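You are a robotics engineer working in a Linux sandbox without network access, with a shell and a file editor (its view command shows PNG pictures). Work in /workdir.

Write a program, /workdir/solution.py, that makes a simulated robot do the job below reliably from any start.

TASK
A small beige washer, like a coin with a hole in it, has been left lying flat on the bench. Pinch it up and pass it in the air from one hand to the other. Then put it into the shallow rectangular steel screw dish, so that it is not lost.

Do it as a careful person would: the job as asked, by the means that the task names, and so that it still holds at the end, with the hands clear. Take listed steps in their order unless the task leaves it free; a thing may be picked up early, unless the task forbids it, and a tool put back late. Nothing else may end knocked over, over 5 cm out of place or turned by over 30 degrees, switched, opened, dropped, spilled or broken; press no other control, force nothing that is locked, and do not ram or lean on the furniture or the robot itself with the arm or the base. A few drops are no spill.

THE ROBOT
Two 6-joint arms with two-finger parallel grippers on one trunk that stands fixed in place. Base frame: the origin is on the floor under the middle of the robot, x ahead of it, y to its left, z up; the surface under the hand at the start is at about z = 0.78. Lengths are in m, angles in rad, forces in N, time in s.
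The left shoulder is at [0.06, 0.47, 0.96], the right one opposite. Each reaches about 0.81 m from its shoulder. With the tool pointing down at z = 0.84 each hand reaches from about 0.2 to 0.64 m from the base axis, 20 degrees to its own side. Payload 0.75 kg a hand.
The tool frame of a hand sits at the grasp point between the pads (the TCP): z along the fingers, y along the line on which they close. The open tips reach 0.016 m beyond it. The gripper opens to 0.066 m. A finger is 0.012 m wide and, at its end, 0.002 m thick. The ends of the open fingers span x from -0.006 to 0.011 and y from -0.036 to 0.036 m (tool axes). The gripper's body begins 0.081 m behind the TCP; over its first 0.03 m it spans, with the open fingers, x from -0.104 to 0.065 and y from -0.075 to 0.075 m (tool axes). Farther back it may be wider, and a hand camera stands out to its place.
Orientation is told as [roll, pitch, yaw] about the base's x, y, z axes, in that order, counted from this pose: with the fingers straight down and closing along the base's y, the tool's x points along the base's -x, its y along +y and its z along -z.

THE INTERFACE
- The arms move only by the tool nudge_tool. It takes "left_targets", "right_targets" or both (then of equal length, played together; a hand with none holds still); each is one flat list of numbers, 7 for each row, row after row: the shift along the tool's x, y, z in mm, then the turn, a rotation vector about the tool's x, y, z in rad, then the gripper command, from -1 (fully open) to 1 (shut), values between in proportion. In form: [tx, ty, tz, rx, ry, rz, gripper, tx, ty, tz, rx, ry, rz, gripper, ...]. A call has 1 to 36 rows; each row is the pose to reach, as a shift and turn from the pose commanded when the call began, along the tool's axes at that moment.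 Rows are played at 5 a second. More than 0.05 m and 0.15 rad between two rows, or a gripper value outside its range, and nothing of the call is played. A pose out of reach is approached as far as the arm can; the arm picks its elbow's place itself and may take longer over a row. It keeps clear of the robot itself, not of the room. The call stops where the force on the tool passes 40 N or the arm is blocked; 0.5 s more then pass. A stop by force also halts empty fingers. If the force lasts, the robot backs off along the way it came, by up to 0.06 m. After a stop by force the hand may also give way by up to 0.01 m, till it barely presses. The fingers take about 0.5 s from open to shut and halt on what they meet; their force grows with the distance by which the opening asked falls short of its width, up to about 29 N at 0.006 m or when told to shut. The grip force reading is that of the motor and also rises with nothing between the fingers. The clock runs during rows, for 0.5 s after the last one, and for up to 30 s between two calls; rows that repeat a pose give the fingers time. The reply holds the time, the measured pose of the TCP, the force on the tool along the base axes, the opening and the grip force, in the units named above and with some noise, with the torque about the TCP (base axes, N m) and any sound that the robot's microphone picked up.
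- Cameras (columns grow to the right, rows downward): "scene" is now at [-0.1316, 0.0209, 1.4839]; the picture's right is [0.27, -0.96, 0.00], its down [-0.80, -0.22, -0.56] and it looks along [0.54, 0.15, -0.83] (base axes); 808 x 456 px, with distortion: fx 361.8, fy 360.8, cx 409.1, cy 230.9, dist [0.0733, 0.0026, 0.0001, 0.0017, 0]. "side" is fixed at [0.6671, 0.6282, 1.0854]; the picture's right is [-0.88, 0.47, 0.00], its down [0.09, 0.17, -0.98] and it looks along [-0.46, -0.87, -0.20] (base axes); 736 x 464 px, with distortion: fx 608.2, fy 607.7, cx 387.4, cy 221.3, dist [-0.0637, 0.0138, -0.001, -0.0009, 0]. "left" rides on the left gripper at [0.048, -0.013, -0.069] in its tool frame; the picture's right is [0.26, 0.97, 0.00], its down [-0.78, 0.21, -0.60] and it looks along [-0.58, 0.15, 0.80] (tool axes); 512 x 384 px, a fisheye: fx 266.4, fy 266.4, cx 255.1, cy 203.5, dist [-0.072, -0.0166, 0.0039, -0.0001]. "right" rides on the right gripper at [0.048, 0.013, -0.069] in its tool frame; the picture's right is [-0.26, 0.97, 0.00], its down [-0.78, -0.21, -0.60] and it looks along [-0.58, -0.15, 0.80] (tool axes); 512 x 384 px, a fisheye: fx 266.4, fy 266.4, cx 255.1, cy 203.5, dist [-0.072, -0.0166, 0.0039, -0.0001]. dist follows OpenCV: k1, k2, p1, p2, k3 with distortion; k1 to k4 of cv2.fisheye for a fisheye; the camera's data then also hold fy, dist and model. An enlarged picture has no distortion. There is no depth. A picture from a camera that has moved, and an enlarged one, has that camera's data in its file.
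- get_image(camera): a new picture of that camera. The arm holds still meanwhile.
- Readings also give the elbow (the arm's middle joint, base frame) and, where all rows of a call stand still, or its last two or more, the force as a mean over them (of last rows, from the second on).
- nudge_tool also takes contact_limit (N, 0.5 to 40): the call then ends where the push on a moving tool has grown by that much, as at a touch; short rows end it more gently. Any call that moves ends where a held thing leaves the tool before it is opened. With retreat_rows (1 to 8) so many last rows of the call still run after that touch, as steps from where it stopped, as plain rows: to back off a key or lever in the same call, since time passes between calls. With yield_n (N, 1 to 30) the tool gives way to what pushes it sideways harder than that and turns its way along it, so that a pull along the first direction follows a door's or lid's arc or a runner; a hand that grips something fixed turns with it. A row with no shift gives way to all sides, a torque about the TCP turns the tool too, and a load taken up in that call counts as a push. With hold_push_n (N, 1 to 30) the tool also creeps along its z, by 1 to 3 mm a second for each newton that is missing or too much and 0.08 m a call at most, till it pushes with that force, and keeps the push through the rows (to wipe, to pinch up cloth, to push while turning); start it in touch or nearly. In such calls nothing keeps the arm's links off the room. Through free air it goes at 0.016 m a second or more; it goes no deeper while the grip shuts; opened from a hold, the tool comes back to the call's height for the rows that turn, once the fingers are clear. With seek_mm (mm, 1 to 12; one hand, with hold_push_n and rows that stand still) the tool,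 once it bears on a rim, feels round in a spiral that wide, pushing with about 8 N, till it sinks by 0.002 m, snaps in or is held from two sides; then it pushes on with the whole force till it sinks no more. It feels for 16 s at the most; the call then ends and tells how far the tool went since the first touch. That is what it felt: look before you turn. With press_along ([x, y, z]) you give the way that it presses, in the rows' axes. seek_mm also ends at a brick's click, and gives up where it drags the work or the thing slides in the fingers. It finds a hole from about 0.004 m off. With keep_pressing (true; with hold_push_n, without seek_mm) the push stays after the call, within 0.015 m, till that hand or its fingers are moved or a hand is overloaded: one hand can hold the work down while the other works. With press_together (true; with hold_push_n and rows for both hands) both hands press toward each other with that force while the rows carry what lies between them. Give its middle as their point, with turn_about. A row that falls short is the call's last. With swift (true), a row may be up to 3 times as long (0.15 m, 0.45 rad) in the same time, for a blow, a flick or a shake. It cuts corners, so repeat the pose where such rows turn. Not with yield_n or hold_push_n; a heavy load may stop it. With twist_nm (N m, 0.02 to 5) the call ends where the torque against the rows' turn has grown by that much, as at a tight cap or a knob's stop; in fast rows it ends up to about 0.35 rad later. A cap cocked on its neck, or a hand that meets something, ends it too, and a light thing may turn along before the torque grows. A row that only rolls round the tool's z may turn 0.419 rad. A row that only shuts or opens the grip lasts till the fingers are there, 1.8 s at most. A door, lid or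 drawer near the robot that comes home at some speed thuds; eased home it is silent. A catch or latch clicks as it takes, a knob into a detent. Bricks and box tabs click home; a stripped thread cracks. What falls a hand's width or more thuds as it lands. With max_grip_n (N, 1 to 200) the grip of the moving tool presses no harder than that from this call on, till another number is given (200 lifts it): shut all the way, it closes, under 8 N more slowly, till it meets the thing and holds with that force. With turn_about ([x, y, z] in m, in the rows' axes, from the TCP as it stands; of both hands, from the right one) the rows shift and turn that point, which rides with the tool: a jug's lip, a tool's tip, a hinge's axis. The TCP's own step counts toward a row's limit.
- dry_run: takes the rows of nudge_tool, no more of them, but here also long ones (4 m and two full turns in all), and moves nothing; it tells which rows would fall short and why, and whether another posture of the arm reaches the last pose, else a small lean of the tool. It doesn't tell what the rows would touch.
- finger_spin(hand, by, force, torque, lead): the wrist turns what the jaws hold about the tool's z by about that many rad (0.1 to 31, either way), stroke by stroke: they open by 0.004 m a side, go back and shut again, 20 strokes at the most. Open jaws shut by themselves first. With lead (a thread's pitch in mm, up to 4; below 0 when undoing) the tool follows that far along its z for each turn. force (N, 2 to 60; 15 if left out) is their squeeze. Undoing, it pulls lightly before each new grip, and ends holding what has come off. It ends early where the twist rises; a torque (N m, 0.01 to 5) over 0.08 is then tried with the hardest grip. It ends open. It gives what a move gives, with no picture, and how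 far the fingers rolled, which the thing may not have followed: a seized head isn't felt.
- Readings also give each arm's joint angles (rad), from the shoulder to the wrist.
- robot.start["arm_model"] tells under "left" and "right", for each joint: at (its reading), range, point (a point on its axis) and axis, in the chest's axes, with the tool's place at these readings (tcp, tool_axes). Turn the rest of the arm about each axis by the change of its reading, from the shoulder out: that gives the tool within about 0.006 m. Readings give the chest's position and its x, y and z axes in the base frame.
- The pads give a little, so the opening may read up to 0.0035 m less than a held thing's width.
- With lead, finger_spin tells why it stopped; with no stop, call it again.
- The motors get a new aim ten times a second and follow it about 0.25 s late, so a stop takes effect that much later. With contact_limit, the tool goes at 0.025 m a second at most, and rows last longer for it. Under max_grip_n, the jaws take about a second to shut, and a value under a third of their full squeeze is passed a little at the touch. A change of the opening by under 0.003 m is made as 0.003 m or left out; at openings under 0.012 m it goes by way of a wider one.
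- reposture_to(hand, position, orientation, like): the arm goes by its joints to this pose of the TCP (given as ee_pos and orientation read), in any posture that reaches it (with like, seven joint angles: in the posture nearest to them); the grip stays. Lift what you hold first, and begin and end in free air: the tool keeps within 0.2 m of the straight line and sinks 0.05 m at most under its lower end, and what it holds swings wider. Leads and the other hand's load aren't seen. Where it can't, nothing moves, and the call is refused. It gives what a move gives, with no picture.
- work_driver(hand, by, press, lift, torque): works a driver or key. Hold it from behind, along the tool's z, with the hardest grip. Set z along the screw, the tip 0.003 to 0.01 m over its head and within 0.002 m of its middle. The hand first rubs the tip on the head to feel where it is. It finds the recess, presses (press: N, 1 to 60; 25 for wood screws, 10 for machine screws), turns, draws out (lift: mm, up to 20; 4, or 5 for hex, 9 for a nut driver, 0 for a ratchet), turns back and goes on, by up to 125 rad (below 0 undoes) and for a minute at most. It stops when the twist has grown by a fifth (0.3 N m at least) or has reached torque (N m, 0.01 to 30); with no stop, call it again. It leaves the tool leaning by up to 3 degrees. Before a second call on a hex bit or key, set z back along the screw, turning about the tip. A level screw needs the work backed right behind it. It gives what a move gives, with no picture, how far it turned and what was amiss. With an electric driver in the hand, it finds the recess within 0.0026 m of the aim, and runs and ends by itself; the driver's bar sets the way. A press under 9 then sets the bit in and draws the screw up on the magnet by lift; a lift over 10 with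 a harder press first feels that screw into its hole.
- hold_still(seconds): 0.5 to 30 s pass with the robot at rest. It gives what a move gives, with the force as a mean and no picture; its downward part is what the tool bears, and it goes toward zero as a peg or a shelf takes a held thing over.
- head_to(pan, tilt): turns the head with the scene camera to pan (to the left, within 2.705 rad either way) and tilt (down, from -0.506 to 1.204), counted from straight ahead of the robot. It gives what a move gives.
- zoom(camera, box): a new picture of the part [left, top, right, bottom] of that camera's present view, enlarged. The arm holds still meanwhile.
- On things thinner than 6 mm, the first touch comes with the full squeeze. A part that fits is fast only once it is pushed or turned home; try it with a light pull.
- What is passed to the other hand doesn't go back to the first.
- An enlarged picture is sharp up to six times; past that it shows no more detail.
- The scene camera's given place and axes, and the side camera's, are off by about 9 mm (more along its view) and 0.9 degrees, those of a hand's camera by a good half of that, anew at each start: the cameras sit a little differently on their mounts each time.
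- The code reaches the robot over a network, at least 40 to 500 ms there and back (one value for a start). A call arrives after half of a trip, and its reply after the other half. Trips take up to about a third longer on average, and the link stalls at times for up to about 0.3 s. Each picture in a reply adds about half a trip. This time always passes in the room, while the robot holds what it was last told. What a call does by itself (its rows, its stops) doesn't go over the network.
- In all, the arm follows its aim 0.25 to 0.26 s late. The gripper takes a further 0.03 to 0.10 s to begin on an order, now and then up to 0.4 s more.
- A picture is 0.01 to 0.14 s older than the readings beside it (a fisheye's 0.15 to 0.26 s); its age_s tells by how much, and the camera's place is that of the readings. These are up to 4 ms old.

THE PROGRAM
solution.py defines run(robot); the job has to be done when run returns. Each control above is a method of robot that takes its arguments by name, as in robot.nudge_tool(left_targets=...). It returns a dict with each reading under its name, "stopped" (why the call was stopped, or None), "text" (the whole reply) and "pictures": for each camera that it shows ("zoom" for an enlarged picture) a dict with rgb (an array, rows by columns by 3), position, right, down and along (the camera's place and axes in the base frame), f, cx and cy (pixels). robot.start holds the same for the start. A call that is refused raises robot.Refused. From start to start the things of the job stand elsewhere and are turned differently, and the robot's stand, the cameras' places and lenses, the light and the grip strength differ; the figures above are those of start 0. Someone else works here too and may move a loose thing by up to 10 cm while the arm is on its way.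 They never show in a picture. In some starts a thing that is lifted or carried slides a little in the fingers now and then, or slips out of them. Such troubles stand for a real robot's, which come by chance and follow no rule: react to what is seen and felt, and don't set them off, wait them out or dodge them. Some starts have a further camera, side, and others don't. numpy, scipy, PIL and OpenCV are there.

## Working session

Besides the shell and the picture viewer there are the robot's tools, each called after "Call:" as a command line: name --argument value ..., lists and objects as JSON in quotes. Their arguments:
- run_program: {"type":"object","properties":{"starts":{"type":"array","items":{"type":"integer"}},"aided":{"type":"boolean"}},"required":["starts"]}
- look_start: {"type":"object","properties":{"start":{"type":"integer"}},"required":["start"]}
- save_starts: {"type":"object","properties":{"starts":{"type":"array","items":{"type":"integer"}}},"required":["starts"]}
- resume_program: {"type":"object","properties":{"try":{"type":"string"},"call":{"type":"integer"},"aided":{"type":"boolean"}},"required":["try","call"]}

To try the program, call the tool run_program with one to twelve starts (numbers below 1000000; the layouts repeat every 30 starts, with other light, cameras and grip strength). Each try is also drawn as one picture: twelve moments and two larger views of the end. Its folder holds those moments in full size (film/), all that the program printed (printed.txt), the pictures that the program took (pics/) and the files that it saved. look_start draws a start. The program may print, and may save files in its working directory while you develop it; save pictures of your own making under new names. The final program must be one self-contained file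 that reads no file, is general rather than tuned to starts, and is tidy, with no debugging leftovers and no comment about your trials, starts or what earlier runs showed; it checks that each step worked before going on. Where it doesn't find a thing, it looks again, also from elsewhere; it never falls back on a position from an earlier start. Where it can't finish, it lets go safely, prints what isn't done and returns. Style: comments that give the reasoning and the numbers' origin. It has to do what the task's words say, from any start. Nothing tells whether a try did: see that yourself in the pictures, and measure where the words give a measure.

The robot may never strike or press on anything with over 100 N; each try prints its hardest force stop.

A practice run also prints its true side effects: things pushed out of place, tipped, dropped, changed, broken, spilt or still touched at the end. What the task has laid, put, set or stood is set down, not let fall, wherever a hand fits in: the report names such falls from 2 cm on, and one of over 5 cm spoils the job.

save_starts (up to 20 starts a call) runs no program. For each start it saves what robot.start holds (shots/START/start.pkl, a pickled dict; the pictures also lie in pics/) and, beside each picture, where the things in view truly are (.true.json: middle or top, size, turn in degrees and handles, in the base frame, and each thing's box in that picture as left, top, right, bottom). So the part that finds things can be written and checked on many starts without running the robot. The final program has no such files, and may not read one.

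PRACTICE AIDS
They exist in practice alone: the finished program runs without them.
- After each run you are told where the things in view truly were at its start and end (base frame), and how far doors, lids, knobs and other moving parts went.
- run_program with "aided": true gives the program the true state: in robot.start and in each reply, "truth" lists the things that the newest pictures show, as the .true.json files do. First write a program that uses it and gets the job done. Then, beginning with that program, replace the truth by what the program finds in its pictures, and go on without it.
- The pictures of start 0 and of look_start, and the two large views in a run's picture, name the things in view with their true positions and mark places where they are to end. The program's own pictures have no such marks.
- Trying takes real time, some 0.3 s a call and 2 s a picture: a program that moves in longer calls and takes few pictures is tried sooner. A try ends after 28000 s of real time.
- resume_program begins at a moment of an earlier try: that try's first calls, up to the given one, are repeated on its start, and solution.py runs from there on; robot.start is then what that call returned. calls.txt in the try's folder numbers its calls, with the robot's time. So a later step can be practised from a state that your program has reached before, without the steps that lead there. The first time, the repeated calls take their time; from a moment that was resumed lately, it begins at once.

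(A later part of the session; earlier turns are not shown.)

```bash
cd /workdir && cat src/40_dish.py src/50_hand.py
```

```text
# --------------------------------------------------------------------------
# Seeing the dish and what else stands on the bench
# --------------------------------------------------------------------------

class Dish:
    """Where the dish stands: the middle of its rim, and the heading of its long side."""

    def __init__(self, middle, angle, match=0.0):
        self.middle, self.angle, self.match = middle, angle, match
        self.floor = middle + (DISH_FLOOR - DISH_HEIGHT) * UP
        self.axes = frame(UP, heading(angle))

    def toward(self, point):
        """From the floor's middle toward a point, as far as leaves the fingers 27 mm to the rim."""
        room = np.r_[DISH_SIZE / 2 - 27 * MM, 0]
        return self.axes @ np.clip((point - self.floor) @ self.axes, -room, room)

    def outside(self, points):
        """How far points lie outside the rim's outline, seen from above."""
        along = (points - self.middle) @ self.axes
        beyond = np.abs(along[..., :2]) - (DISH_SIZE / 2 - DISH_CORNER)
        return np.linalg.norm(np.maximum(beyond, 0), axis=-1) + np.minimum(beyond.max(-1), 0) - DISH_CORNER


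def steel_in(plan):
    """+0.5 where a plan shows bare steel, -0.5 where it shows the bench or something coloured.

    What is as dark as the fingers, or out of view, counts as neither.
    """
    brightness, tint, blue = against_bench(plan.rgb, plan.valid)
    tint, blue = tint / 0.042, blue / 0.14   # each is now 1 on the dish, as measured, and 0 on the bench
    steel = np.clip(tint + blue - 0.3, 0, 1) * (tint - blue < 1.2)   # red lacks green too
    return (steel - 0.5) * np.clip(2 * brightness + 2.4, 0, 1) * plan.valid


def match_dish(view, middles, radius, angles):
    """The Dish that matches best at one of these headings, level with one of the middles and near it.

    Its match is the share of its outline that has steel inside and none outside: 0.6 to 0.9 in
    full view and less with the fingers in it. Two of its sides, or a grey box's corner, give 0.45.
    """
    pitch, corner = 1.5 * MM, 69 * MM
    plans = [Plan(view, middle, np.eye(3), radius + corner, pitch) for middle in middles]
    planes = [(plan, steel_in(plan)) for plan in plans]
    cells = round(corner / pitch)
    offsets = np.arange(-cells, cells + 1) * pitch
    grid = np.stack(np.meshgrid(offsets, offsets, [0.0]), -1)[:, :, 0]
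    found = []
    for angle in angles:
        across = (Dish(np.zeros(3), angle).outside(grid) - 0.7 * MM) / (3 * MM)   # blur widens it a little
        step = -across * np.exp(-across ** 2 / 2)
        inside, outside = np.maximum(step, 0), np.maximum(-step, 0)
        for plan, steel in planes:
            match = fftconvolve(steel, inside / inside.sum() - outside / outside.sum(), "valid")
            row, column = np.unravel_index(match.argmax(), match.shape)
            found.append(Dish(plan.point([column + cells, row + cells]), angle, match[row, column]))
    return max(found, key=lambda dish: dish.match)


def find_dish(view, middle, radius, height_doubt=0.0):
    """The best match at any heading. Its size in the picture tells its height, where that's in doubt."""
    def rises(most, step):
        return np.arange(-most, most + 1e-6, step)[:, None]

    rough = match_dish(view, middle + rises(height_doubt, 12 * MM) * UP, radius, np.radians(np.arange(0, 180, 6)))
    sight = rough.middle - view.position
    return match_dish(view, rough.middle + rises(height_doubt / 3, 2 * MM) * sight / sight[2], 6 * MM,
                      rough.angle + np.radians(np.arange(-4, 5)))


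def things_in(plan):
    """Where a plan shows something other than the bare bench."""
    log = np.log(plan.rgb + 10)
    log -= np.median(log[plan.valid], 0)
    brightness = log.mean(-1)
    tint = log - brightness[..., None]
    # Shadows and stains stay within these bounds, and the yellow tape lies flat.
    thing = (np.abs(brightness) > 0.6) | (np.linalg.norm(tint, axis=-1) > 0.13)
    thing &= ~((tint[..., 2] < -0.12) & (np.abs(tint[..., 0] - tint[..., 1]) < -0.7 * tint[..., 2]))
    # The dark strip before the bench's front edge lies below the top.
    front = int(np.median(ndimage.binary_opening(~thing & plan.valid, iterations=3).argmax(1)))
    thing[:, :front + 4] = False
    return thing & plan.valid


class Obstacles:
    """What stands on the bench, as the head sees it: low things, and tall ones."""

    LOW, TALL = 16 * MM, 180 * MM   # batteries, leads, pliers and the dish; the fume fan

    def __init__(self, view, dish, washer=None):
        self.plan = plan = Plan(view, SEARCH_MIDDLE, np.eye(3), SEARCH_HALF_SIZE, 2 * MM)
        points = plan.point(np.moveaxis(np.indices(plan.valid.shape)[::-1], 0, -1))
        thing = things_in(plan) & (dish.outside(points) > 12 * MM)
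        if washer is not None:
            thing &= np.linalg.norm((points - washer)[..., :2], axis=-1) > WASHER_RADIUS + 1.5 * MM
        # One picture tells no height, so whatever is over 5 cm across counts as tall, and so
        # does the part of the bench that it hides. It may be grey, and go on beyond the picture.
        solid = (thing | (steel_in(plan) > 0.4)) & (dish.outside(points) > 12 * MM)
        tall = cv2.morphologyEx(np.uint8(solid | ~plan.valid), cv2.MORPH_CLOSE, np.ones((5, 5)))
        tall = cv2.morphologyEx(tall, cv2.MORPH_OPEN, np.ones((27, 27))).astype(bool) & solid
        tall = ndimage.binary_dilation(tall, iterations=5, mask=thing)
        low = thing & ~tall | (np.abs(dish.outside(points) + 2 * MM) < 2 * MM)   # with the dish's rim
        self.masks = low, tall  #dbg
        self.distances = [ndimage.distance_transform_edt(~mask) * plan.pitch if mask.any() else np.ones(mask.shape)
                          for mask in (low, tall)]

    def gaps(self, points):
        """Each point's distance from the low things and from the tall ones."""
        cells, height = self.plan.cell(points), points[..., 2] - BENCH_Z
        return [np.hypot(sample(distance, cells), np.maximum(height - top, 0))
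                for distance, top in zip(self.distances, (self.LOW, self.TALL))]

    def room(self, spots):
        """How near a low thing comes to a spot on the bench, or to any of several."""
        return self.gaps(np.atleast_2d(spots))[0].min()

# --------------------------------------------------------------------------
# One arm with its fingers and camera
# --------------------------------------------------------------------------

WAIST, SHOULDER, ELBOW, ROLL, PITCH, SPIN = range(6)


def lifted(q, angle):
    """A posture raised from the shoulder: about 6 mm for each 0.01 rad, and always within reach."""
    return None if q is None else q - angle * np.eye(6)[SHOULDER]


def zoom(robot, camera, view, points):
    """An enlarged picture of the part of a view that holds these points."""
    pixels = view.project(np.asarray(points))
    box = np.clip(np.r_[pixels.min(0), pixels.max(0)], 0, np.tile(view.size, 2)).astype(int)
    if min(box[2:] - box[:2]) < 16:
        raise Setback("what was to be looked at is out of the camera's view")
    return robot.zoom(camera=camera, box=box.tolist())["pictures"]["zoom"]


def square_about(view, point, half_size):
    """Corners of a square round a point, facing the camera."""
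    corners = np.array([[1, 1, 0], [1, -1, 0], [-1, 1, 0], [-1, -1, 0]]) * half_size
    return point + corners @ frame(point - view.position, view.axes[:, 0]).T


class Hand:
    """Moves one arm joint by joint, since that is where its friction sits."""

    TURNING = [0, 1, 3, 4, 5, 6]   # of the seven angles read, the third is fixed
    # Where each joint comes to rest, less its aim, after turning down and after turning up
    # (rad, measured). The shoulder's 45 mrad are 25 mm at the tool.
    LAG = np.array([[3, 33, 11, 6, 7, 4], [-3, -12, -4, -6, -7, -4]]) * 1e-3

    def __init__(self, robot, readings, name):
        self.robot, self.readings, self.name = robot, readings, name
        model = robot.start["arm_model"][name]
        chest = np.array(robot.start["chest axes"]).T
        origin = np.array(robot.start["chest position"])
        self.zero = np.array(model["at"])[self.TURNING]
        self.limits = np.array(model["range"])[self.TURNING].T
        self.pivots = np.array(model["point"])[self.TURNING] @ chest.T + origin
        self.hinges = unit(np.array(model["axis"])[self.TURNING] @ chest.T)
        tool = chest @ np.array(model["tool_axes"]).T
        self.tcp, self.tool = chest @ model["tcp"] + origin, frame(tool[:, 2], tool[:, 0])
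        self.wrist = (self.pivots[PITCH] - self.tcp) @ self.tool
        self.body = body_points(name)
        self.aim = self.zero.copy()
        self.partner = None
        self.aim_known = True
        self.lag = self.LAG.copy()
        self.grip = -1.0
        self.skew = np.eye(3)   # the tool's true axes in those that are read
        self.mount = None       # the camera's place and axes in the tool frame, once measured

    # ---- Kinematics ----

    def forward(self, q, point=(0, 0, 0)):
        """A point of the tool, the tool's axes and their Jacobian, and the joints' places."""
        R, shift, hinges, pivots = np.eye(3), np.zeros(3), [], []
        for hinge, pivot, angle in zip(self.hinges, self.pivots, q - self.zero):
            hinges.append(R @ hinge)
            pivots.append(R @ pivot + shift)
            R = R @ turn(hinge * angle)
            shift = pivots[-1] - R @ pivot
        axes = R @ self.tool
        place = R @ self.tcp + shift + axes @ point
        return place, axes, np.vstack([np.cross(hinges, place - pivots).T, np.transpose(hinges)]), pivots

    def solve(self, position, axes, q):
        """Joint angles near q at which the tool is read in this pose; None if there are none."""
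        wrist = position + axes @ self.wrist
        for _ in range(60):
            place, now, jacobian, _ = self.forward(q, self.wrist)
            error = np.r_[wrist - place, rotvec_of(axes @ now.T)]
            if np.abs(error).max() < 1e-6:
                return q
            q = q + np.clip(np.linalg.solve(jacobian.T @ jacobian + 1e-6 * np.eye(6), jacobian.T @ error), -0.4, 0.4)
        return None

    def posture(self, position, axes):
        """Joint angles for a true tool pose; None if out of reach.

        The wrist always bends the same way, so no move passes through its straight position,
        where the robot would choose the joint angles differently.
        """
        q = self.solve(position, axes @ self.skew.T, self.zero)
        if q is None:
            return None
        if np.sin(q[PITCH]) < 0:
            q = q * [1, 1, 1, 1, -1, 1] + np.array([0, 0, 0, 1, 0, 1]) * np.pi
        q = (q + np.pi) % (2 * np.pi) - np.pi
        return q if self.leeway(q) > 0.05 and q[PITCH] > 0.2 else None

    def leeway(self, q):
        return min(np.min(q - self.limits[0]), np.min(self.limits[1] - q))

    def within_limits(self, q):
        return np.clip(q, self.limits[0] + 0.04, self.limits[1] - 0.04)

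    def stretch(self, position, axes):
        """The wrist's distance from the shoulder; the straight arm spans 0.606 m."""
        return np.linalg.norm(position + axes @ self.wrist - self.pivots[SHOULDER], axis=-1)

    # ---- Readings ----

    @property
    def opening(self):
        return self.readings[self.name + "_opening"]

    def tip_height(self):
        return self.forward(self.joints(), TIP)[0][2] - BENCH_Z

    def read_pose(self):
        orientation = Rotation.from_euler("xyz", self.readings[self.name + "_orientation"])
        return np.array(self.readings[self.name + "_ee_pos"]), orientation.as_matrix() @ FINGERS_DOWN

    def pose(self):
        position, axes = self.read_pose()
        return position, axes @ self.skew

    def joints(self):
        """The joint angles; they are read in steps of 1.5 mrad, so the TCP's reading refines them."""
        q = np.array(self.readings[self.name + "_joint angles"])[self.TURNING]
        place, _, jacobian, _ = self.forward(q)
        return q + np.linalg.pinv(jacobian[:3], 0.02) @ (self.read_pose()[0] - place)

    # ---- Moving ----

    def play(self, corners, pace=25 * MM, pause=1):
        """Takes the joints' aim along straight stretches through these corners."""
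        aims = [self.aim]
        for corner in corners:
            start = aims[-1]
            motion = np.abs([self.forward(q)[2] @ (corner - start) for q in (start, (start + corner) / 2, corner)])
            # A row may be 50 mm and 0.15 rad long.
            steps = int(max(np.linalg.norm(motion[:, :3], axis=1).max() / pace,
                            np.linalg.norm(motion[:, 3:], axis=1).max() / 0.12)) + 1
            aims += list(np.linspace(start, corner, steps + 1)[1:])
        aims = aims[1:] + aims[-1:] * pause
        for first in range(0, len(aims), 36):
            position, axes = self.forward(self.aim)[:2]
            rows = [np.r_[(p - position) @ axes / MM, rotvec_of(axes.T @ R), self.grip]
                    for p, R, _, _ in map(self.forward, aims[first:first + 36])]
            reply = self.robot.nudge_tool(**{self.name + "_targets": np.ravel(rows).tolist()})
            self.readings.update(reply)
            self.aim = aims[first + len(rows) - 1]
            if reply["stopped"] or np.abs(self.joints() - self.aim).max() > 0.15:
                dbg('STOP', reply['stopped'], self.joints() - self.aim)  #dbg
                # At a stop the robot drops the aims of both arms for what it measures.
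                for hand in (self, self.partner) if reply["stopped"] else (self,):
                    hand.aim, hand.aim_known = hand.joints(), False
                raise Setback(f"the {self.name} arm didn't finish its move ({reply['stopped'] or 'it fell short'})")
            if "out of reach" in reply["text"]:
                # A tool that bears on something and is turned over 0.05 rad off its aim counts as
                # out of reach: the robot keeps the aim's position and takes over the measured axes.
                aim = self.solve(self.forward(self.aim)[0], self.read_pose()[1], self.aim)
                dbg('SHORT', reply['text'][reply['text'].find('out of reach'):][:170], aim - self.aim)  #dbg
                self.aim = self.joints() if aim is None else aim

    def retake_aim(self):
        """Rows count from the last aim. Where that is in doubt, a move to a given pose sets it anew."""
        aim = self.within_limits(lifted(self.joints(), 0.06))
        position, axes = self.forward(aim)[:2]
        orientation = Rotation.from_matrix(axes @ FINGERS_DOWN).as_euler("xyz")
        with suppress(self.robot.Refused):
            self.readings.update(self.robot.reposture_to(
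                hand=self.name, position=position.tolist(), orientation=orientation.tolist(),
                like=np.insert(aim, 2, 0.0).tolist()))
            self.aim, self.aim_known = aim, True
        dbg('retake', self.name, self.aim_known, (self.joints() - aim) * 1e3)  #dbg

    def move(self, *postures, joints=range(6), pace=25 * MM, touching=False):
        """Takes joints through these postures, aiming past each by their lag. The others keep their aim."""
        at, corners = self.joints(), [self.aim]
        for goal in postures:
            if goal is None:
                raise Setback(f"the {self.name} arm can't reach where it has to go")
            moving = np.isin(range(6), joints) & (np.abs(goal - at) > 0.002)
            way = (goal > at).astype(int), range(6)
            # The slack is taken up first, so that all joints set off together.
            corners += [np.where(moving, q - self.lag[way], corners[-1]) for q in (at, goal)]
            slid, at = moving & (np.abs(goal - at) > 0.012), np.where(moving, goal, at)
        self.play(corners[1:], pace)
        if not touching:   # the lag changes with the posture; a joint that slid tells its present one
            seen = np.clip(self.joints() - self.aim, self.LAG[way] - 0.015, self.LAG[way] + 0.015)
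            self.lag[way] += 0.7 * slid * (seen - self.lag[way])
        dbg('  move', self.name, 'err mrad', (self.joints() - goal) * 1e3 * moving, 'tip', (self.forward(self.joints(), TIP)[0] - self.forward(goal, TIP)[0]) * 1e3, 'F', self.readings[self.name + '_wrist_force'])  #dbg

    def trim(self, goal, joints, senses=1.0):
        """A small correction. A joint at rest sticks and then jumps by 10 mrad, so it takes a run-up."""
        self.move(goal - 0.022 * senses, goal, joints=joints)

    def lift(self, angle):
        self.move(self.within_limits(lifted(self.joints(), angle)), joints=[SHOULDER], pace=12 * MM)

    def rise(self, height):
        """Leaves the bench from the shoulder, then goes straight up, as that alone would swing the hand outward."""
        position, axes = self.pose()
        goal = self.posture(position + height * UP, axes)
        if goal is None:
            self.lift(height / 0.6)
        else:
            self.move(lifted(self.joints(), 0.025), goal, pace=12 * MM)

    def steered(self, point, target, joints):
        """The posture in which a tool point is at the target, by turning three joints only."""
        q = self.joints()
        for _ in range(3):
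            place, _, jacobian, _ = self.forward(q, self.skew @ point)
            q[joints] += np.clip(np.linalg.solve(jacobian[:3, joints], target - place), -0.2, 0.2)
        return self.within_limits(q)

    def set_opening(self, width):
        self.grip = 1 - 2 * width / FULL_OPENING
        self.play([], pause=3)

    def shut(self):
        """Shuts in steps, as the first pad to touch would knock the washer over at full speed."""
        for width in (28, 22, 18, 0):
            self.set_opening(width * MM)

    def holds_washer(self):
        """Shut on the washer alone, the opening reads its width less the pads' give of up to 3.5 mm."""
        return self.grip == 1 and 0 < 2 * WASHER_RADIUS - self.opening < 4 * MM

    # ---- Looking ----

    def measure_mount(self):
        """Finds the camera's true place from the fingertips, twice over. They need a light background."""
        nominal = camera_mount(self.name)
        whole, mounts = View(self.robot.start["pictures"][self.name], *nominal), []
        for opening in (TAKING_OPENING, PICKING_OPENING):
            self.set_opening(opening)
            picture = zoom(self.robot, self.name, whole, square_about(whole, TIP, opening / 2 + 25 * MM))
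            mounts.append(locate_camera(View(picture, *nominal), self.opening))
            dbg(' mount', self.name, mounts[-1] and ((mounts[-1][0] - nominal[0]) @ nominal[1] * 1e3, (TIP - mounts[-1][0]) @ mounts[-1][1] * 1e3))  #dbg
            if mounts[-1] is None:
                return
        tips = [(TIP - place) @ axes for place, axes in mounts]
        if np.linalg.norm(tips[0] - tips[1]) < 2 * MM:
            self.mount = mounts[1][0] + mounts[1][1] @ (tips[1] - tips[0]) / 2, mounts[1][1]

    def camera(self):
        """The camera's place and axes in the base frame, such that it sees the fingertips truly."""
        (position, axes), (place, facing) = self.pose(), self.mount
        return position + axes @ place, axes @ facing

    def look(self):
        return View(self.robot.get_image(camera=self.name)["pictures"][self.name], *self.camera())

    def look_closely(self, point, half_size):
        whole = View(self.robot.start["pictures"][self.name], *self.camera())
        return View(zoom(self.robot, self.name, whole, square_about(whole, point, half_size)), *self.camera())

    def measure_washer(self, centre, normal, doubt, holed):
        """Centre and normal of the washer's face, if it is within `doubt` of where it's expected."""
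        view = self.look_closely(centre, WASHER_RADIUS + 3 * MM + doubt)
        case('washer', view.position, view.axes, centre, [normal], doubt, holed)  #dbg
        found = find_washer(view, centre, [normal], doubt, holed)
        dbg('   seen', found and ((found[0] - self.pose()[0]) @ self.pose()[1] * 1e3, np.degrees(found[1] @ self.pose()[1]), (found[0] - centre) * 1e3), DEBUG.get('n'))  #dbg
        return found

    def measure_held(self, centre, normal, holed):
        """The same in the tool frame, for a washer in the fingers; it may have tipped between the pads."""
        position, axes = self.pose()
        view = self.look_closely(position + axes @ centre, WASHER_RADIUS + 10 * MM).placed(*self.mount)
        normals = [turn([0, tipped, 0]) @ normal for tipped in np.radians([0, 14, -14, 28, -28, 42, -42])]
        case('washer', view.position, view.axes, centre, normals, 6 * MM, holed)  #dbg
        found = find_washer(view, centre, normals, 6 * MM, holed)
        dbg('   held', found and ((found[0] - TIP) * 1e3, np.degrees(found[1]), (found[0] - centre) * 1e3), DEBUG.get('n'))  #dbg
        return found
```

```bash
cd /workdir && cat src/60_plan.py
```

```text
# --------------------------------------------------------------------------
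# Choosing postures and ways
# --------------------------------------------------------------------------

TOUCHING = 10.0   # the scale of the costs below


def finger_points(opening):
    """Points on the corners of the fingers, which widen by 18 degrees and thicken by 25."""
    return np.array([TIP + [sx * min(TIP_HALF_WIDTH + 0.33 * back, 25 * MM), sy * (opening / 2 + out), -back]
                     for back in np.array([0, 7, 14, 25, 40, 60, 80]) * MM
                     for out in (0, min(TIP_THICKNESS + 0.45 * back, 25 * MM))
                     for sx in (-1, 0, 1) for sy in (-1, 1)])


def body_points(name):
    """Points on the rest of the hand: its camera, its rails, the bracket opposite and the wrist."""
    boxes = [((0, 65), (0, -28 * SIDE[name]), (-100, -55)), ((-30, 30), (-75, 75), (-125, -81)),
             ((-104, 0), (-30, 30), (-140, -81)), ((-35, 35), (-35, 35), (-235, -125))]
    return np.concatenate([np.stack(np.meshgrid(*(np.linspace(*span, 4) for span in box)), -1).reshape(-1, 3)
                           for box in boxes]) * MM


def shortfall(value, wanted, scale):
    return (max(wanted - value, 0.0) / scale) ** 2


def hand_points(hand, q, opening):
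    """The points of a hand's fingers and of its body, and its forearm's middle line, in a posture."""
    position, axes, _, pivots = hand.forward(q)
    fingers, body = (position + points @ (axes @ hand.skew).T for points in (finger_points(opening), hand.body))
    return fingers, body, np.linspace(pivots[ELBOW], pivots[PITCH], 10)


def crowding(hand, q, opening, obstacles):
    """A cost for how near the arm comes to things; 0 with room to spare, about TOUCHING at a touch.

    The fingertips are steered by sight and need little room. The rest of the arm is
    up to 20 mm from where it is read, and the forearm is 60 mm thick.
    """
    fingers, body, forearm = hand_points(hand, q, opening)
    (fingers_low, fingers_tall), (body_low, body_tall), (_, forearm_tall) = (
        [gap.min() for gap in obstacles.gaps(points)] for points in (fingers, body, forearm))
    body_tall = min(body_tall, forearm_tall - 30 * MM)
    return (shortfall(fingers_low, 9 * MM, 3 * MM)
            + shortfall(min(body_low, body[:, 2].min() - BENCH_Z), 28 * MM, 8 * MM)
            + shortfall(fingers_tall, 40 * MM, 13 * MM) + shortfall(body_tall, 45 * MM, 13 * MM)
            + shortfall(min(fingers_tall, body_tall), 5 * MM, 0.8 * MM))   # what is tall could topple


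class Reach:
    """A way to hold the hand down at the bench: turned by yaw, leaning about the closing line."""

    def __init__(self, yaw, lean):
        self.yaw, self.lean = yaw, lean
        self.axes = turn(yaw * UP) @ FINGERS_DOWN @ turn([0, lean, 0])
        # A leaning finger stands on a corner. Counted inward from that, its pad comes within
        # 1.2 mm of the bench, and so covers half of the washer's rim, between these bounds.
        slopes = np.tan([np.radians(72) - abs(lean), max(abs(lean), 0.01)])
        bounds = np.minimum(1.2 * MM / slopes, 2 * TIP_HALF_WIDTH) * [-1, 1]
        self.slack = min(np.ptp(bounds) / 2 - 0.3 * MM, 2.2 * MM)
        # The point of the tool that is to stand on the bench, under the washer's middle.
        side = -1.0 if lean > 0 else 1.0
        self.foot = TIP + [side * TIP_HALF_WIDTH, 0, 0] - side * bounds.mean() * turn([0, -lean, 0])[:, 0]

    def position(self, spot, back=0.0):
        """The TCP's place with the foot on the spot, or drawn back from it along the fingers.

        Drawn back, it also leaves the spot a little to the camera's side, clear of the fingers.
        """
        return spot - self.axes @ (self.foot + [0.15 * back, 0, back])

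    def posture(self, hand, spot, back=0.0):
        return hand.posture(self.position(spot, back), self.axes)


def choose_reach(hand, spot, obstacles, failed=(), yaws=np.radians(np.arange(0, 360, 15))):
    """The easiest Reach to a spot on the bench, and its cost. It avoids the yaws that have failed."""
    best = (np.inf, None)
    leans = sorted(np.radians(np.arange(-40, 31, 5)), key=abs)
    for lean, yaw in product(leans, yaws):
        reach = Reach(yaw, lean)
        # With the camera's side up it sees the washer square-on, and tells its tilt less well.
        cost = (lean / np.radians(12 if lean > 0 else 18)) ** 2 + 2 * sum(np.cos(yaw - other) > 0.9 for other in failed)
        # Near full stretch the arm is at its softest, and there is no room to correct.
        stretch = max(hand.stretch(reach.position(spot, back), reach.axes) for back in (0, FIRST_LOOK))
        cost += shortfall(-stretch, -0.55, 0.017)
        if cost >= best[0] or stretch > 0.6:
            continue
        postures = [reach.posture(hand, spot, back) for back in (0, FIRST_LOOK)]
        if any(q is None for q in postures):
            continue
        # The first look is reached unseen, so there the room counts threefold.
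        for q, weight in zip(postures, (1, 3)):
            cost += weight * crowding(hand, q, PICKING_OPENING, obstacles) + shortfall(hand.leeway(q), 0.4, 0.2)
        # Whatever else lay between the fingertips would be pinched along with the washer.
        between = spot + np.linspace(-0.5, 0.5, 11)[:, None] * PICKING_OPENING * reach.axes[:, 1]
        cost += shortfall(obstacles.room(between), 6 * MM, 0.9 * MM) + 0.05 * postures[0][SPIN] ** 2
        if cost < best[0]:
            best = (cost, reach)
    return best


def risk(hand, q, obstacles):
    """The crowding of an arm on its way, where the other hand and the bench count too."""
    own, other = hand_points(hand, q, hand.opening), hand_points(hand.partner, hand.partner.joints(), FULL_OPENING)
    return (crowding(hand, q, hand.opening, obstacles) + shortfall(own[0][:, 2].min(), BENCH_Z + 50 * MM, 15 * MM)
            + shortfall(cdist(np.concatenate(own), np.concatenate(other)).min(), 60 * MM, 18 * MM))


def travel(hand, goal, obstacles, pace=25 * MM):
    """Moves to a posture, lifted from the shoulder on the way by as little as keeps it clear."""
    if goal is None:
        raise Setback(f"the {hand.name} arm can't reach where it has to go")
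    if hand.tip_height() < 50 * MM:
        hand.rise(70 * MM)
    start, ways = hand.joints(), []
    for lift in (0.0, 0.1, 0.2, 0.35, 0.5):
        corners = [start, hand.within_limits(lifted(start, lift)), hand.within_limits(lifted(goal, lift)), goal]
        path = np.concatenate([np.linspace(a, b, int(np.abs(b - a).max() / 0.08) + 2) for a, b in zip(corners, corners[1:])])
        ways.append((max(risk(hand, q, obstacles) for q in path) + lift, corners[1:] if lift else [goal]))
    cost, way = min(ways, key=lambda way: way[0])
    dbg('  travel', hand.name, [round(w[0], 1) for w in ways], 'ends', risk(hand, start, obstacles), risk(hand, goal, obstacles), goal)  #dbg
    if cost > risk(hand, start, obstacles) + 0.7 * TOUCHING:
        raise Setback(f"there is no clear way for the {hand.name} arm")
    hand.move(*way, pace=pace)


def way_down(hand, q, goal, obstacles):
    """Postures from q toward pointing down with the fingertips at a goal, as far as there is room.

    The washer is carried low and flat wherever it can be: should it slip, it then stays
    where it lands, while one that falls on edge from high up rolls away.
    """
    place, axes = hand.forward(q, TIP)[:2]
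    shift, step, way = (goal - place) / 6, turn(rotvec_of(turn_between(axes[:, 2], -UP)) / 6), [q]
    for _ in range(6):
        for tips, turned in ((place + shift, step @ axes), (place, step @ axes), (place + shift, axes)):
            position = tips - turned @ TIP
            q = hand.solve(position, turned, way[-1])
            if (q is not None and hand.leeway(q) > 0.1 and q[PITCH] > 0.3 and hand.stretch(position, turned) < 0.59
                    and risk(hand, q, obstacles) < 0.3 * TOUCHING):
                place, axes = tips, turned
                way.append(q)
                break
    dbg('  way_down', hand.name, len(way), way[-1], place, np.degrees(np.arccos(min(1, -axes[2, 2]))))  #dbg
    return way


def choose_meeting(giver, taker, held, normal, clearing, obstacles, failed):
    """Where the hands meet: the giver's posture there, the taker's axes, and a name for the choice.

    They meet tip to tip along the washer's axis, their closing lines at right angles, so
    that each has two free sides of the rim. `held` and `normal` tell where the washer is
    in the giver's tool frame. In case it slips, they meet low and above free bench.
    """
    toward_taker = np.array([0, -SIDE[giver.name], 0])
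    offsets = np.array([*product((0, -0.04, -0.08), np.arange(-0.12, 0.21, 0.02), np.arange(0.19, 0.35, 0.03))])
    best = (np.inf,)
    for offset, roll in product(offsets, (-1, 1)):
        # Toward the robot the bench ends, so that way counts most.
        cost = (offset[0] / 0.06) ** 2 + (offset[1] / 0.15) ** 2 + 8 * offset[2]
        cost += shortfall(obstacles.room(clearing + offset * [1, 1, 0]), 45 * MM, 30 * MM)
        cost += sum(roll == other_roll and abs(offset[1] - other_y) < 0.1 for other_roll, other_y in failed)
        if cost >= best[0]:
            continue
        # Both cameras look from above, one from either side.
        giver_axes = frame(toward_taker, UP + [roll, 0, 0]) @ frame(-normal, np.eye(3)[0]).T
        taker_axes = frame(-toward_taker, UP - [roll, 0, 0])
        postures = [(hand, hand.posture(clearing + offset - axes @ (point + [0, 0, back]), axes))
                    for hand, axes, point in ((giver, giver_axes, held), (taker, taker_axes, TIP))
                    for back in (0, STAND_OFF)]
        if any(q is None for _, q in postures):
            continue
        # The wrists need room to turn, and must be bent for their roll to move the fingertips.
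        cost += sum(crowding(hand, q, TAKING_OPENING, obstacles) + shortfall(hand.leeway(q), 0.6, 0.2)
                    + shortfall(q[PITCH], 0.7, 0.2) for hand, q in postures)
        if cost < best[0]:
            best = (cost, postures[0][1], taker_axes, (roll, offset[1]))
            DEBUG['meeting'] = (round(cost, 1), clearing + offset - BENCH_Z * UP, roll, [round(hand.stretch(*hand.forward(q)[:2]), 3) for hand, q in postures])  #dbg
    dbg('   meeting', DEBUG.get('meeting'))  #dbg
    if best[0] > 2 * TOUCHING:
        raise Setback("there is no free place for the hands to meet")
    return best[1:]
```

```bash
cd /workdir && sed -n 1,250p src/70_job.py
```

```text
# --------------------------------------------------------------------------
# The job
# --------------------------------------------------------------------------

class Job:
    """Each step checks its result and raises Setback if it's wrong; `run` then goes on from what is so."""

    ATTEMPTS = 10
    MOST_HANDICAP = 7.0   # with more, a hand is within about 20 mm of the end of its reach at the dish

    def __init__(self, robot):
        self.robot = robot
        readings = dict(robot.start)
        left, right = self.hands = [Hand(robot, readings, name) for name in SIDE]
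        left.partner, right.partner = right, left
        self.obstacles = self.dish = self.first_overview = None
        self.washer = None    # where it lies: the middle of its underside
        self.normal = UP      # of its face there
        self.holed = True     # whether the face toward its hand shows the hole; None if it isn't flat
        self.held = None      # in the holding hand's tool frame: that face's middle and normal
        self.taker = None     # the hand that it has been passed to
        self.laid = False     # whether that hand has let go of it on the dish's floor
        self.misses = []      # failed tries since the last good pinch, to pick or lay it: place and yaw
        self.meetings = []    # where the hands have tried to meet since then

    def holder(self):
        return next((hand for hand in self.hands if hand.holds_washer()), None)

    def travel(self, hand, goal, pace=25 * MM):
        travel(hand, goal, self.obstacles, pace)

    def park(self, hand):
        """Takes a hand up and aside, out of the head's view and the other hand's way."""
        goal = hand.posture(np.array([0.25, 0.3 * SIDE[hand.name], 1.1]), FINGERS_DOWN)
        if self.obstacles is None:   # nothing is known yet, so it rises first
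            hand.move(hand.within_limits(lifted(hand.joints(), 0.2)), goal, pace=40 * MM)
        elif np.abs(goal - hand.joints()).max() > 0.1:
            self.travel(hand, goal, pace=40 * MM)

    def clearing(self):
        """The freest spot of the bench just before the dish, and near the middle, where both hands reach."""
        spots = np.array([[self.dish.middle[0] - before, y, BENCH_Z]
                          for before, y in product((0.08, 0.09, 0.1), np.arange(-0.08, 0.09, 0.02))])
        low, tall = self.obstacles.gaps(spots)
        room = np.min([low, self.dish.outside(spots), 0.3 * tall], 0)   # no hand gets close to a tall thing
        return spots[np.argmax(room - 0.2 * np.abs(spots[:, 1]))]

    def calibrate(self, hand):
        """Measures a hand camera's mount, over different parts of the bench till that works."""
        for x, y in ((0.35, 0.06), (0.33, -0.02), (0.29, 0.12), (0.39, 0.12)):
            if hand.mount is None:
                self.travel(hand, hand.posture(np.array([x, y * SIDE[hand.name], 0.99]), FINGERS_DOWN), 40 * MM)
                hand.measure_mount()
        if hand.mount is None:
            raise Setback(f"the {hand.name} camera doesn't make out its fingertips")

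    # ---- Finding things ----

    def head_view(self):
        """The part of the bench that's in reach, enlarged: about 1 mm a pixel."""
        self.robot.head_to(pan=0.0, tilt=0.95)
        whole = View(self.robot.get_image(camera="scene")["pictures"]["scene"])
        corners = np.array([[1, 1, 0], [1, -1, 0], [-0.8, 0.9, 0], [-0.8, -0.9, 0]]) * np.r_[SEARCH_HALF_SIZE, 0]
        return View(zoom(self.robot, "scene", whole, SEARCH_MIDDLE + corners))

    def hand_views(self):
        """Views of the bench from the hands, which see behind what hides a thing from the head."""
        for hand in self.hands:
            for x, y in ((0.44, 0.03), (0.5, 0.2), (0.3, 0.16)):
                spot = np.array([x, y * SIDE[hand.name], BENCH_Z + 30 * MM])
                reach = choose_reach(hand, spot, self.obstacles)[1]
                with suppress(Setback):
                    self.calibrate(hand)
                    self.travel(hand, reach and reach.posture(hand, spot, FIRST_LOOK), 40 * MM)
                    yield hand.look()
            self.park(hand)

    def failed_yaws(self, place):
        return [yaw for spot, yaw in self.misses if np.linalg.norm((spot - place)[:2]) < 15 * MM]

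    def survey(self):
        """Finds the dish, the washer and the obstacles, with empty hands."""
        for hand in self.hands:
            self.park(hand)
        overview = self.head_view()
        case('survey')  #dbg
        self.first_overview = self.first_overview or overview
        # Stains and loops of lead score up to 0.65 and a lying washer over 0.8. If something
        # new is there that doesn't look like one, the washer has fallen and stands on its rim.
        washers = [(0.78 * (strength > 6), place, None) for strength, place in newcomers(self.first_overview, overview)]
        dishes = []
        for view in chain([overview], self.hand_views()):
            dishes.append(find_dish(view, SEARCH_MIDDLE + DISH_HEIGHT * UP, 0.26))
            washers += washer_candidates(view)
            self.dish = max(dishes, key=lambda dish: dish.match)
            # A place counts less for each miss there.
            scores = [score * 0.85 ** len(self.failed_yaws(place)) for score, place, _ in washers]
            score, (_, self.washer, self.holed) = max(scores), washers[np.argmax(scores)]
            dbg('survey', sorted(washers, key=lambda w: -w[0])[:3], self.dish.match, self.dish.middle * 1e3, np.degrees(self.dish.angle))  #dbg
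            self.obstacles = Obstacles(overview, self.dish, self.washer)
            if self.dish.match > 0.55 and score > 0.75:
                break
        if self.dish.match < 0.45 or score < 0.5:
            raise Setback(f"the {'washer' if score < 0.5 else 'dish'} isn't to be seen")

    def sight_washer(self, hand, doubt):
        """Measures the lying washer from a hand. Its face is level as a rule, which shows the hand's true tilt."""
        found = hand.measure_washer(self.washer + WASHER_THICKNESS * self.normal, self.normal, doubt, self.holed)
        if found is None:
            raise Setback("the washer is no longer where it was")
        (position, axes), read_axes = hand.pose(), hand.read_pose()[1]
        face, normal = (found[0] - position) @ axes, found[1] @ axes
        skew = turn_between(normal, UP @ read_axes)
        # If that is more than the readings may be off by, it leans on something, such as a lead.
        hand.skew = skew if np.linalg.norm(rotvec_of(skew)) < np.radians(7) else np.eye(3)
        axes = hand.pose()[1]
        self.washer, self.normal = position + axes @ (face - WASHER_THICKNESS * normal), axes @ normal

    def sight_dish(self, hand):
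        """Finds the dish from a hand that is high enough to see all of it."""
        view = hand.look()
        case('dish', view.position, view.axes, self.dish.middle, self.dish.angle)  #dbg
        dish = find_dish(view, np.r_[self.dish.middle[:2], BENCH_Z + DISH_HEIGHT], 0.14, 24 * MM)
        dbg('dish', dish.match, dish.middle * 1e3, np.degrees(dish.angle))  #dbg
        if dish.match < 0.47:
            self.relocate_dish(hand)
            raise Setback("the hand didn't see the dish where it was")
        shift, self.dish = np.linalg.norm((dish.middle - self.dish.middle)[:2]), dish
        if shift > 35 * MM:   # more than the head's estimate may be out
            raise Setback("the dish has been moved")

    def confirm_dish(self, hand):
        """Makes sure, from lower down, that no one has moved the dish, and refines its place and height."""
        view = hand.look()
        case('dish2', view.position, view.axes, self.dish.middle, self.dish.angle)  #dbg
        middles = self.dish.middle + np.arange(-8, 9, 4)[:, None] * MM * UP
        same = match_dish(view, middles, 9 * MM, self.dish.angle + np.radians(np.arange(-6, 7, 2)))
        best = find_dish(view, self.dish.middle, 0.12)
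        dbg('dish2', same.match, (same.middle - self.dish.middle) * 1e3, best.match, (best.middle - self.dish.middle) * 1e3)  #dbg
        if same.match < max(0.28, 0.85 * best.match):
            raise Setback("the dish has been moved")
        self.dish = same

    def relocate_dish(self, hand):
        """Finds the dish with the head again, once this hand is out of its view."""
        self.park(hand)
        dish = find_dish(self.head_view(), SEARCH_MIDDLE + DISH_HEIGHT * UP, 0.26)
        if dish.match > 0.55:
            self.dish = dish

    # ---- Picking up ----

    def handicap(self, hand):
        """How much harder the dish is to reach for the other hand than for this one."""
        other, own = (min(choose_reach(each, self.dish.floor, self.obstacles)[0], 2 * TOUCHING)
                      for each in (hand.partner, hand))
        return other - own

    def choose_picker(self):
        """The hand that picks, and how. Before the pass, the other one should have the easier way to the dish."""
        failed = self.failed_yaws(self.washer)
        if self.taker:
            cost, reach = choose_reach(self.taker, self.washer, self.obstacles, failed)
            if cost < 3 * TOUCHING:
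                return self.taker, reach
        choices = []
        for hand in self.hands:
            cost, reach = choose_reach(hand, self.washer, self.obstacles, failed)
            if cost < 4 * TOUCHING:
                handicap = self.handicap(hand)
                choices.append((cost + handicap / 8 + TOUCHING * (handicap > self.MOST_HANDICAP), hand, reach))
        dbg('plans', [(c, h.name, r and np.degrees([r.yaw, r.lean])) for c, h, r in choices])  #dbg
        if not choices:
            raise Setback("no hand can get at the washer")
        return min(choices, key=lambda choice: choice[0])[1:]

    def pick_up(self):
        seen_at, yaw = self.washer, np.nan
        try:
            hand, reach = self.choose_picker()
            yaw = reach.yaw
            self.calibrate(hand.partner)
            self.park(hand.partner)
            self.calibrate(hand)
            hand.skew, self.normal = np.eye(3), UP
            if self.holed is None:
                self.tip_over(hand, reach)
                raise Setback("the washer stood on its rim, and has been pushed over")
            self.approach(hand, reach)
            self.land(hand, reach)
            self.pinch(hand)
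        except Setback:
            self.misses.append((seen_at, yaw))
            raise

    def tip_over(self, hand, reach):
        """Pushes a standing washer flat with the back of an opening finger, which meets its top first."""
        def sight(doubt):
            middle = self.washer + WASHER_RADIUS * UP
            view = hand.look_closely(middle, WASHER_RADIUS + 6 * MM + doubt)
            case('standing', view.position, view.axes, middle, doubt)  #dbg
            found = find_standing(view, middle, doubt)
            if found is None:
                raise Setback("the washer isn't seen standing on its rim")
            self.washer = found[0] - WASHER_RADIUS * UP
            return found[1]

        seen_at = self.washer
        hand.set_opening(3 * MM)
        self.travel(hand, reach.posture(hand, self.washer, FIRST_LOOK))
        axis = sight(45 * MM)
        # The fingers close along its axis and come down 7 mm clear of it; it needs room to fall, too.
        yaws = np.arctan2(axis[1], axis[0]) + np.radians([65, 90, 115, 245, 270, 295])
        choices = []
        for aside in (19 * MM * axis, -19 * MM * axis):
            cost, reach = choose_reach(hand, seen_at + aside, self.obstacles, yaws=yaws)
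            choices.append((cost + shortfall(self.obstacles.room(seen_at - aside), 12 * MM, 3 * MM), reach, aside))
        _, reach, aside = min(choices, key=lambda choice: choice[0])
        self.travel(hand, reach and reach.posture(hand, self.washer + aside, 70 * MM))
        sight(30 * MM)
        hand.move(lifted(reach.posture(hand, self.washer + aside), 0.06))
        sight(10 * MM)
        hand.move(lifted(reach.posture(hand, self.washer + aside), 0.04))
        self.touch_down(hand)
        dbg('beside', (hand.pose()[0] + hand.pose()[1] @ reach.foot - self.washer) @ frame(UP, aside) * 1e3)  #dbg
        for width in (16, 28, 40):
            hand.set_opening(width * MM)

    def approach(self, hand, reach):
        """Comes down in three stages, each from a closer look, to about 20 mm above the washer."""
        hand.set_opening(PICKING_OPENING)
        self.travel(hand, reach.posture(hand, self.washer, FIRST_LOOK))
        self.sight_washer(hand, 45 * MM)
        hand.move(reach.posture(hand, self.washer, 55 * MM))
        self.sight_washer(hand, 10 * MM)
        hand.move(lifted(reach.posture(hand, self.washer), 0.035))
        self.sight_washer(hand, 8 * MM)

    def land(self, hand, reach):
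        """Sets the fingertips on the bench on either side of the washer."""
        for _ in range(5):
            # The last stretch is the shoulder's alone; the wrist makes up for what that would miss.
            for _ in range(4):
                landing = hand.steered(reach.foot, self.washer, [SHOULDER, ROLL, PITCH])
                off = [joint for joint in (ROLL, PITCH) if abs(landing - hand.joints())[joint] > 0.004]
                if not off:
                    break
                hand.trim(landing, off)
            # Aiming 6 mm below the bench presses the tips on it with a few newtons.
```

```bash
cd /workdir && sed -n 251,481p src/70_job.py
```

```text
            hand.move(lifted(landing, -0.011), joints=[SHOULDER], pace=6 * MM, touching=True)
            self.sight_washer(hand, 5 * MM)
            position, axes = hand.pose()
            miss = (self.washer - position - axes @ reach.foot) @ frame(UP, axes[:, 0])
            dbg('landed miss', miss * 1e3, 'roll', np.degrees(axes[2, 1]), 'z', self.washer[2], 'lean', np.degrees(reach.lean))  #dbg
            # Within these bounds both pads meet the rim at its widest, over half of its thickness.
            if abs(miss[0]) < reach.slack and abs(miss[1]) < 3.5 * MM and -1.8 * MM < miss[2] < 5 * MM:
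                return
            hand.lift(0.03)
            self.sight_washer(hand, 6 * MM)
        raise Setback("the fingertips didn't come down beside the washer")

    def pinch(self, hand):
        position, axes = hand.pose()
        # The fingers centre it between them.
        self.held = (self.washer + WASHER_THICKNESS * self.normal - position) @ axes * [1, 0, 1], self.normal @ axes
        hand.shut()
        if not hand.holds_washer():
            hand.set_opening(PICKING_OPENING)
            raise Setback("the fingers shut on nothing, or on more than the washer")
        self.laid, self.meetings, self.misses = False, [], []
        hand.rise(60 * MM)
        dbg('lifted', hand.opening)  #dbg
        self.check_hold(hand)

    def check_hold(self, hand):
        """Makes sure that the washer is in the fingers, and measures where, in case it slid."""
        if not hand.holds_washer():
            raise Setback(f"the washer isn't in the {hand.name} hand")
        self.held = hand.measure_held(*self.held, self.holed) or self.held

    # ---- Passing ----

    def pass_over(self, giver, taker):
        clearing = self.clearing()
        posture, axes, meeting = choose_meeting(giver, taker, *self.held, clearing, self.obstacles, self.meetings)
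        self.meetings.append(meeting)
        self.park(taker)
        way = way_down(giver, posture, clearing + 65 * MM * UP, self.obstacles)[::-1]
        self.travel(giver, way[0])
        giver.move(*way)
        self.check_hold(giver)
        position, giver_axes = giver.pose()
        normal = -giver_axes @ self.held[1]
        face = position + giver_axes @ self.held[0] + WASHER_THICKNESS * normal
        taker.skew = np.eye(3)
        taker.set_opening(TAKING_OPENING)
        face, normal = self.sight_offer(taker, face, normal, axes)
        try:
            held = self.take(taker, *self.line_up(taker, face, normal))
        except Setback:
            self.withdraw(taker)
            raise
        self.taker, self.held, self.holed = taker, held, not self.holed
        self.withdraw(giver)
        taker.move(*way_down(taker, taker.joints(), clearing + FIRST_LOOK * UP, self.obstacles))
        self.check_hold(taker)

    def sight_offer(self, taker, face, normal, axes):
        """Finds the washer's free face from the stand-off; a finger may hide it, so from several places."""
        for aside in ([15, 0, 0], [35, 0, 0], [15, 25, 0], [15, -25, 0], [-10, 0, 0]):
            self.travel(taker, taker.posture(face - axes @ (TIP + np.array(aside) * MM + [0, 0, STAND_OFF]), axes))
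            found = taker.measure_washer(face, normal, 50 * MM, not self.holed)
            if found:
                return found
        raise Setback("the taking hand doesn't see the washer")

    def line_up(self, taker, face, normal):
        """Brings the open fingers round the offered washer. Returns where that is."""
        def sight(doubt):
            found = taker.measure_washer(face, normal, doubt, not self.holed)
            if found is None:
                raise Setback("the taking hand has lost sight of the washer")
            return found

        for back in (50 * MM, 28 * MM, 12 * MM, -TAKING_DEPTH):
            axes = frame(-normal, taker.pose()[1][:, 0])
            taker.move(taker.posture(face - axes @ (TIP + [0, 0, back]), axes), pace=12 * MM)
            face, normal = sight(0.2 * back + 7 * MM)
        # For the last millimetres the waist sets the depth and the wrist the rest.
        point, joints = TIP - [0, 0, TAKING_DEPTH], [WAIST, ROLL, PITCH]
        levers = taker.forward(taker.joints(), point)[2][:3].T
        for _ in range(7):
            position, axes = taker.pose()
            miss = (face - position) @ axes - point
            dbg('meeting miss', miss * 1e3)  #dbg
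            # The soft joints give by this much without a strain on the grip.
            if np.all(np.abs(miss) < np.array([1.4, 1.8, 2.2]) * MM):
                return face, normal
            if np.linalg.norm(miss) > 10 * MM:   # a finger would soon touch the washer
                break
            goal = taker.steered(point, face, joints)
            off = np.abs(goal - taker.joints()) * np.linalg.norm(levers, axis=1) > 0.8 * MM
            taker.trim(goal, np.nonzero(off)[0], np.copysign(1, levers @ axes[:, 2]))   # run-ups from outside
            face, normal = sight(5 * MM)
        raise Setback("the hands didn't line up")

    def take(self, taker, face, normal):
        """Shuts the taking hand and checks its hold. Returns where the washer is in its tool frame."""
        position, axes = taker.pose()
        held = (face - position) @ axes * [1, 0, 1], normal @ axes
        with suppress(Setback):   # what counts is whether it has the washer afterwards
            taker.shut()
        dbg('taken', taker.opening, taker.partner.opening)  #dbg
        if not taker.holds_washer():
            raise Setback("the taking hand didn't get hold of the washer")
        held = taker.measure_held(*held, not self.holed) or held
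        # The pads have to cover the rim's whole thickness, or the other hand keeps it.
        aside, _, depth = TIP - held[0]
        if taker.partner.holds_washer() and (depth < WASHER_THICKNESS + MM or abs(aside) > TIP_HALF_WIDTH - MM):
            raise Setback("the taking hand has the washer too near to its fingers' edge")
        return held

    def withdraw(self, hand):
        """Opens a hand at the meeting, draws it back along its fingers and parks it."""
        position, axes = hand.pose()
        joints = [WAIST, SHOULDER, ELBOW]
        goal = hand.steered(TIP, position + axes @ (TIP - [0, 0, STAND_OFF]), joints)
        for _ in range(2):   # a stop, as when the washer slips, mustn't leave the fingers interlocked
            with suppress(Setback):
                hand.set_opening(TAKING_OPENING)
                hand.move(goal, joints=joints, pace=12 * MM)
                break
        self.park(hand)

    # ---- Putting down ----

    def put_down(self, hand):
        """Lays the washer in the middle of the dish, or in its near part if that's a long reach."""
        for offset in (np.zeros(3), self.dish.toward(hand.pivots[SHOULDER])):
            cost, reach = choose_reach(hand, self.dish.floor + offset, self.obstacles, self.failed_yaws(self.dish.floor))
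            if cost < 0.8 * TOUCHING:
                break
        if reach is None:
            raise Setback("the dish is out of reach")
        self.misses.append((self.dish.floor, reach.yaw))
        self.travel(hand, reach.posture(hand, self.dish.floor + offset, FIRST_LOOK))
        self.sight_dish(hand)
        self.check_hold(hand)
        # 0.05 rad up, the fingertips are about 15 mm above the rim.
        spot = self.dish.floor + offset
        hand.move(reach.posture(hand, spot, 60 * MM), lifted(reach.posture(hand, spot), 0.05))
        self.confirm_dish(hand)
        self.touch_down(hand)
        self.confirm_dish(hand)
        position, axes = hand.pose()
        foot = position + axes @ reach.foot
        dbg('down at', (foot - self.dish.floor) * 1e3, self.dish.outside(foot) * 1e3)  #dbg
        if self.dish.outside(foot) > -18 * MM or not hand.holds_washer():
            raise Setback("the washer didn't come down well inside the dish")
        self.laid = True
        hand.set_opening(26 * MM)   # just clear of the washer, and of the rim
        hand.lift(0.1)
        self.confirm_dish(hand)
        found = hand.measure_washer(foot + WASHER_THICKNESS * UP, UP, 20 * MM, self.holed)
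        dbg('in dish', found and ((found[0] - self.dish.floor) * 1e3, self.dish.outside(found[0]) * 1e3))  #dbg
        if found is None or not self.in_dish(found[0]):
            raise Setback("the washer isn't seen in the dish")

    def in_dish(self, washer):
        return self.dish.outside(washer) < -WASHER_RADIUS

    def touch_down(self, hand):
        """Lowers the fingertips in steps of about 8 mm till something bears them."""
        goal = hand.joints()
        for _ in range(14):
            goal = lifted(goal, -0.014)
            hand.move(goal, joints=[SHOULDER], pace=6 * MM, touching=True)
            excess = goal[SHOULDER] - hand.joints()[SHOULDER]
            if excess > 0.016:   # more than friction explains
                hand.play([lifted(hand.aim, excess)])   # so that they rest there without pressing
                return
        raise Setback("the fingertips met nothing on their way down")

    def put_back(self, hand):
        spot = self.clearing()
        reach = choose_reach(hand, spot, self.obstacles)[1]
        self.park(hand.partner)
        self.travel(hand, reach and reach.posture(hand, spot, 60 * MM))
        self.touch_down(hand)
        hand.set_opening(PICKING_OPENING)

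    # ---- The whole ----

    def attempt(self):
        """Does what is left of the job."""
        for hand in self.hands:
            if not hand.aim_known:
                hand.retake_aim()
        if self.holder() is None:
            self.survey()
            if self.laid and self.in_dish(self.washer):
                return
            self.pick_up()
        holder = self.holder()
        if holder is not self.taker:
            # From the clearing either hand can pick it up, and with a fresh grip.
            if len(self.meetings) >= 3 or self.handicap(holder) > self.MOST_HANDICAP:
                self.put_back(holder)
                raise Setback("the washer was set down in the clearing, to be picked up anew")
            self.pass_over(holder, holder.partner)
        self.park(self.taker.partner)
        self.put_down(self.taker)
        self.park(self.taker)

    def give_up(self):
        """Sets the washer down, if it's held, and takes the hands clear."""
        with suppress(Setback):
            if self.holder():
                self.put_back(self.holder())
        for hand in self.hands:
            with suppress(Setback):
                self.park(hand)

    def run(self):
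        for _ in range(self.ATTEMPTS):
            try:
                self.attempt()
            except (Setback, self.robot.Refused) as setback:
                print(f"Setback: {setback}.")
                dbg('SETBACK', setback)  #dbg
            else:
                print("Done: the washer was passed from hand to hand and lies in the dish.")
                return
        self.give_up()
        print("Not done: the washer", "was passed, but isn't known to lie in the dish." if self.taker
              else "wasn't passed from hand to hand.")


def run(robot):
    Job(robot).run()
```

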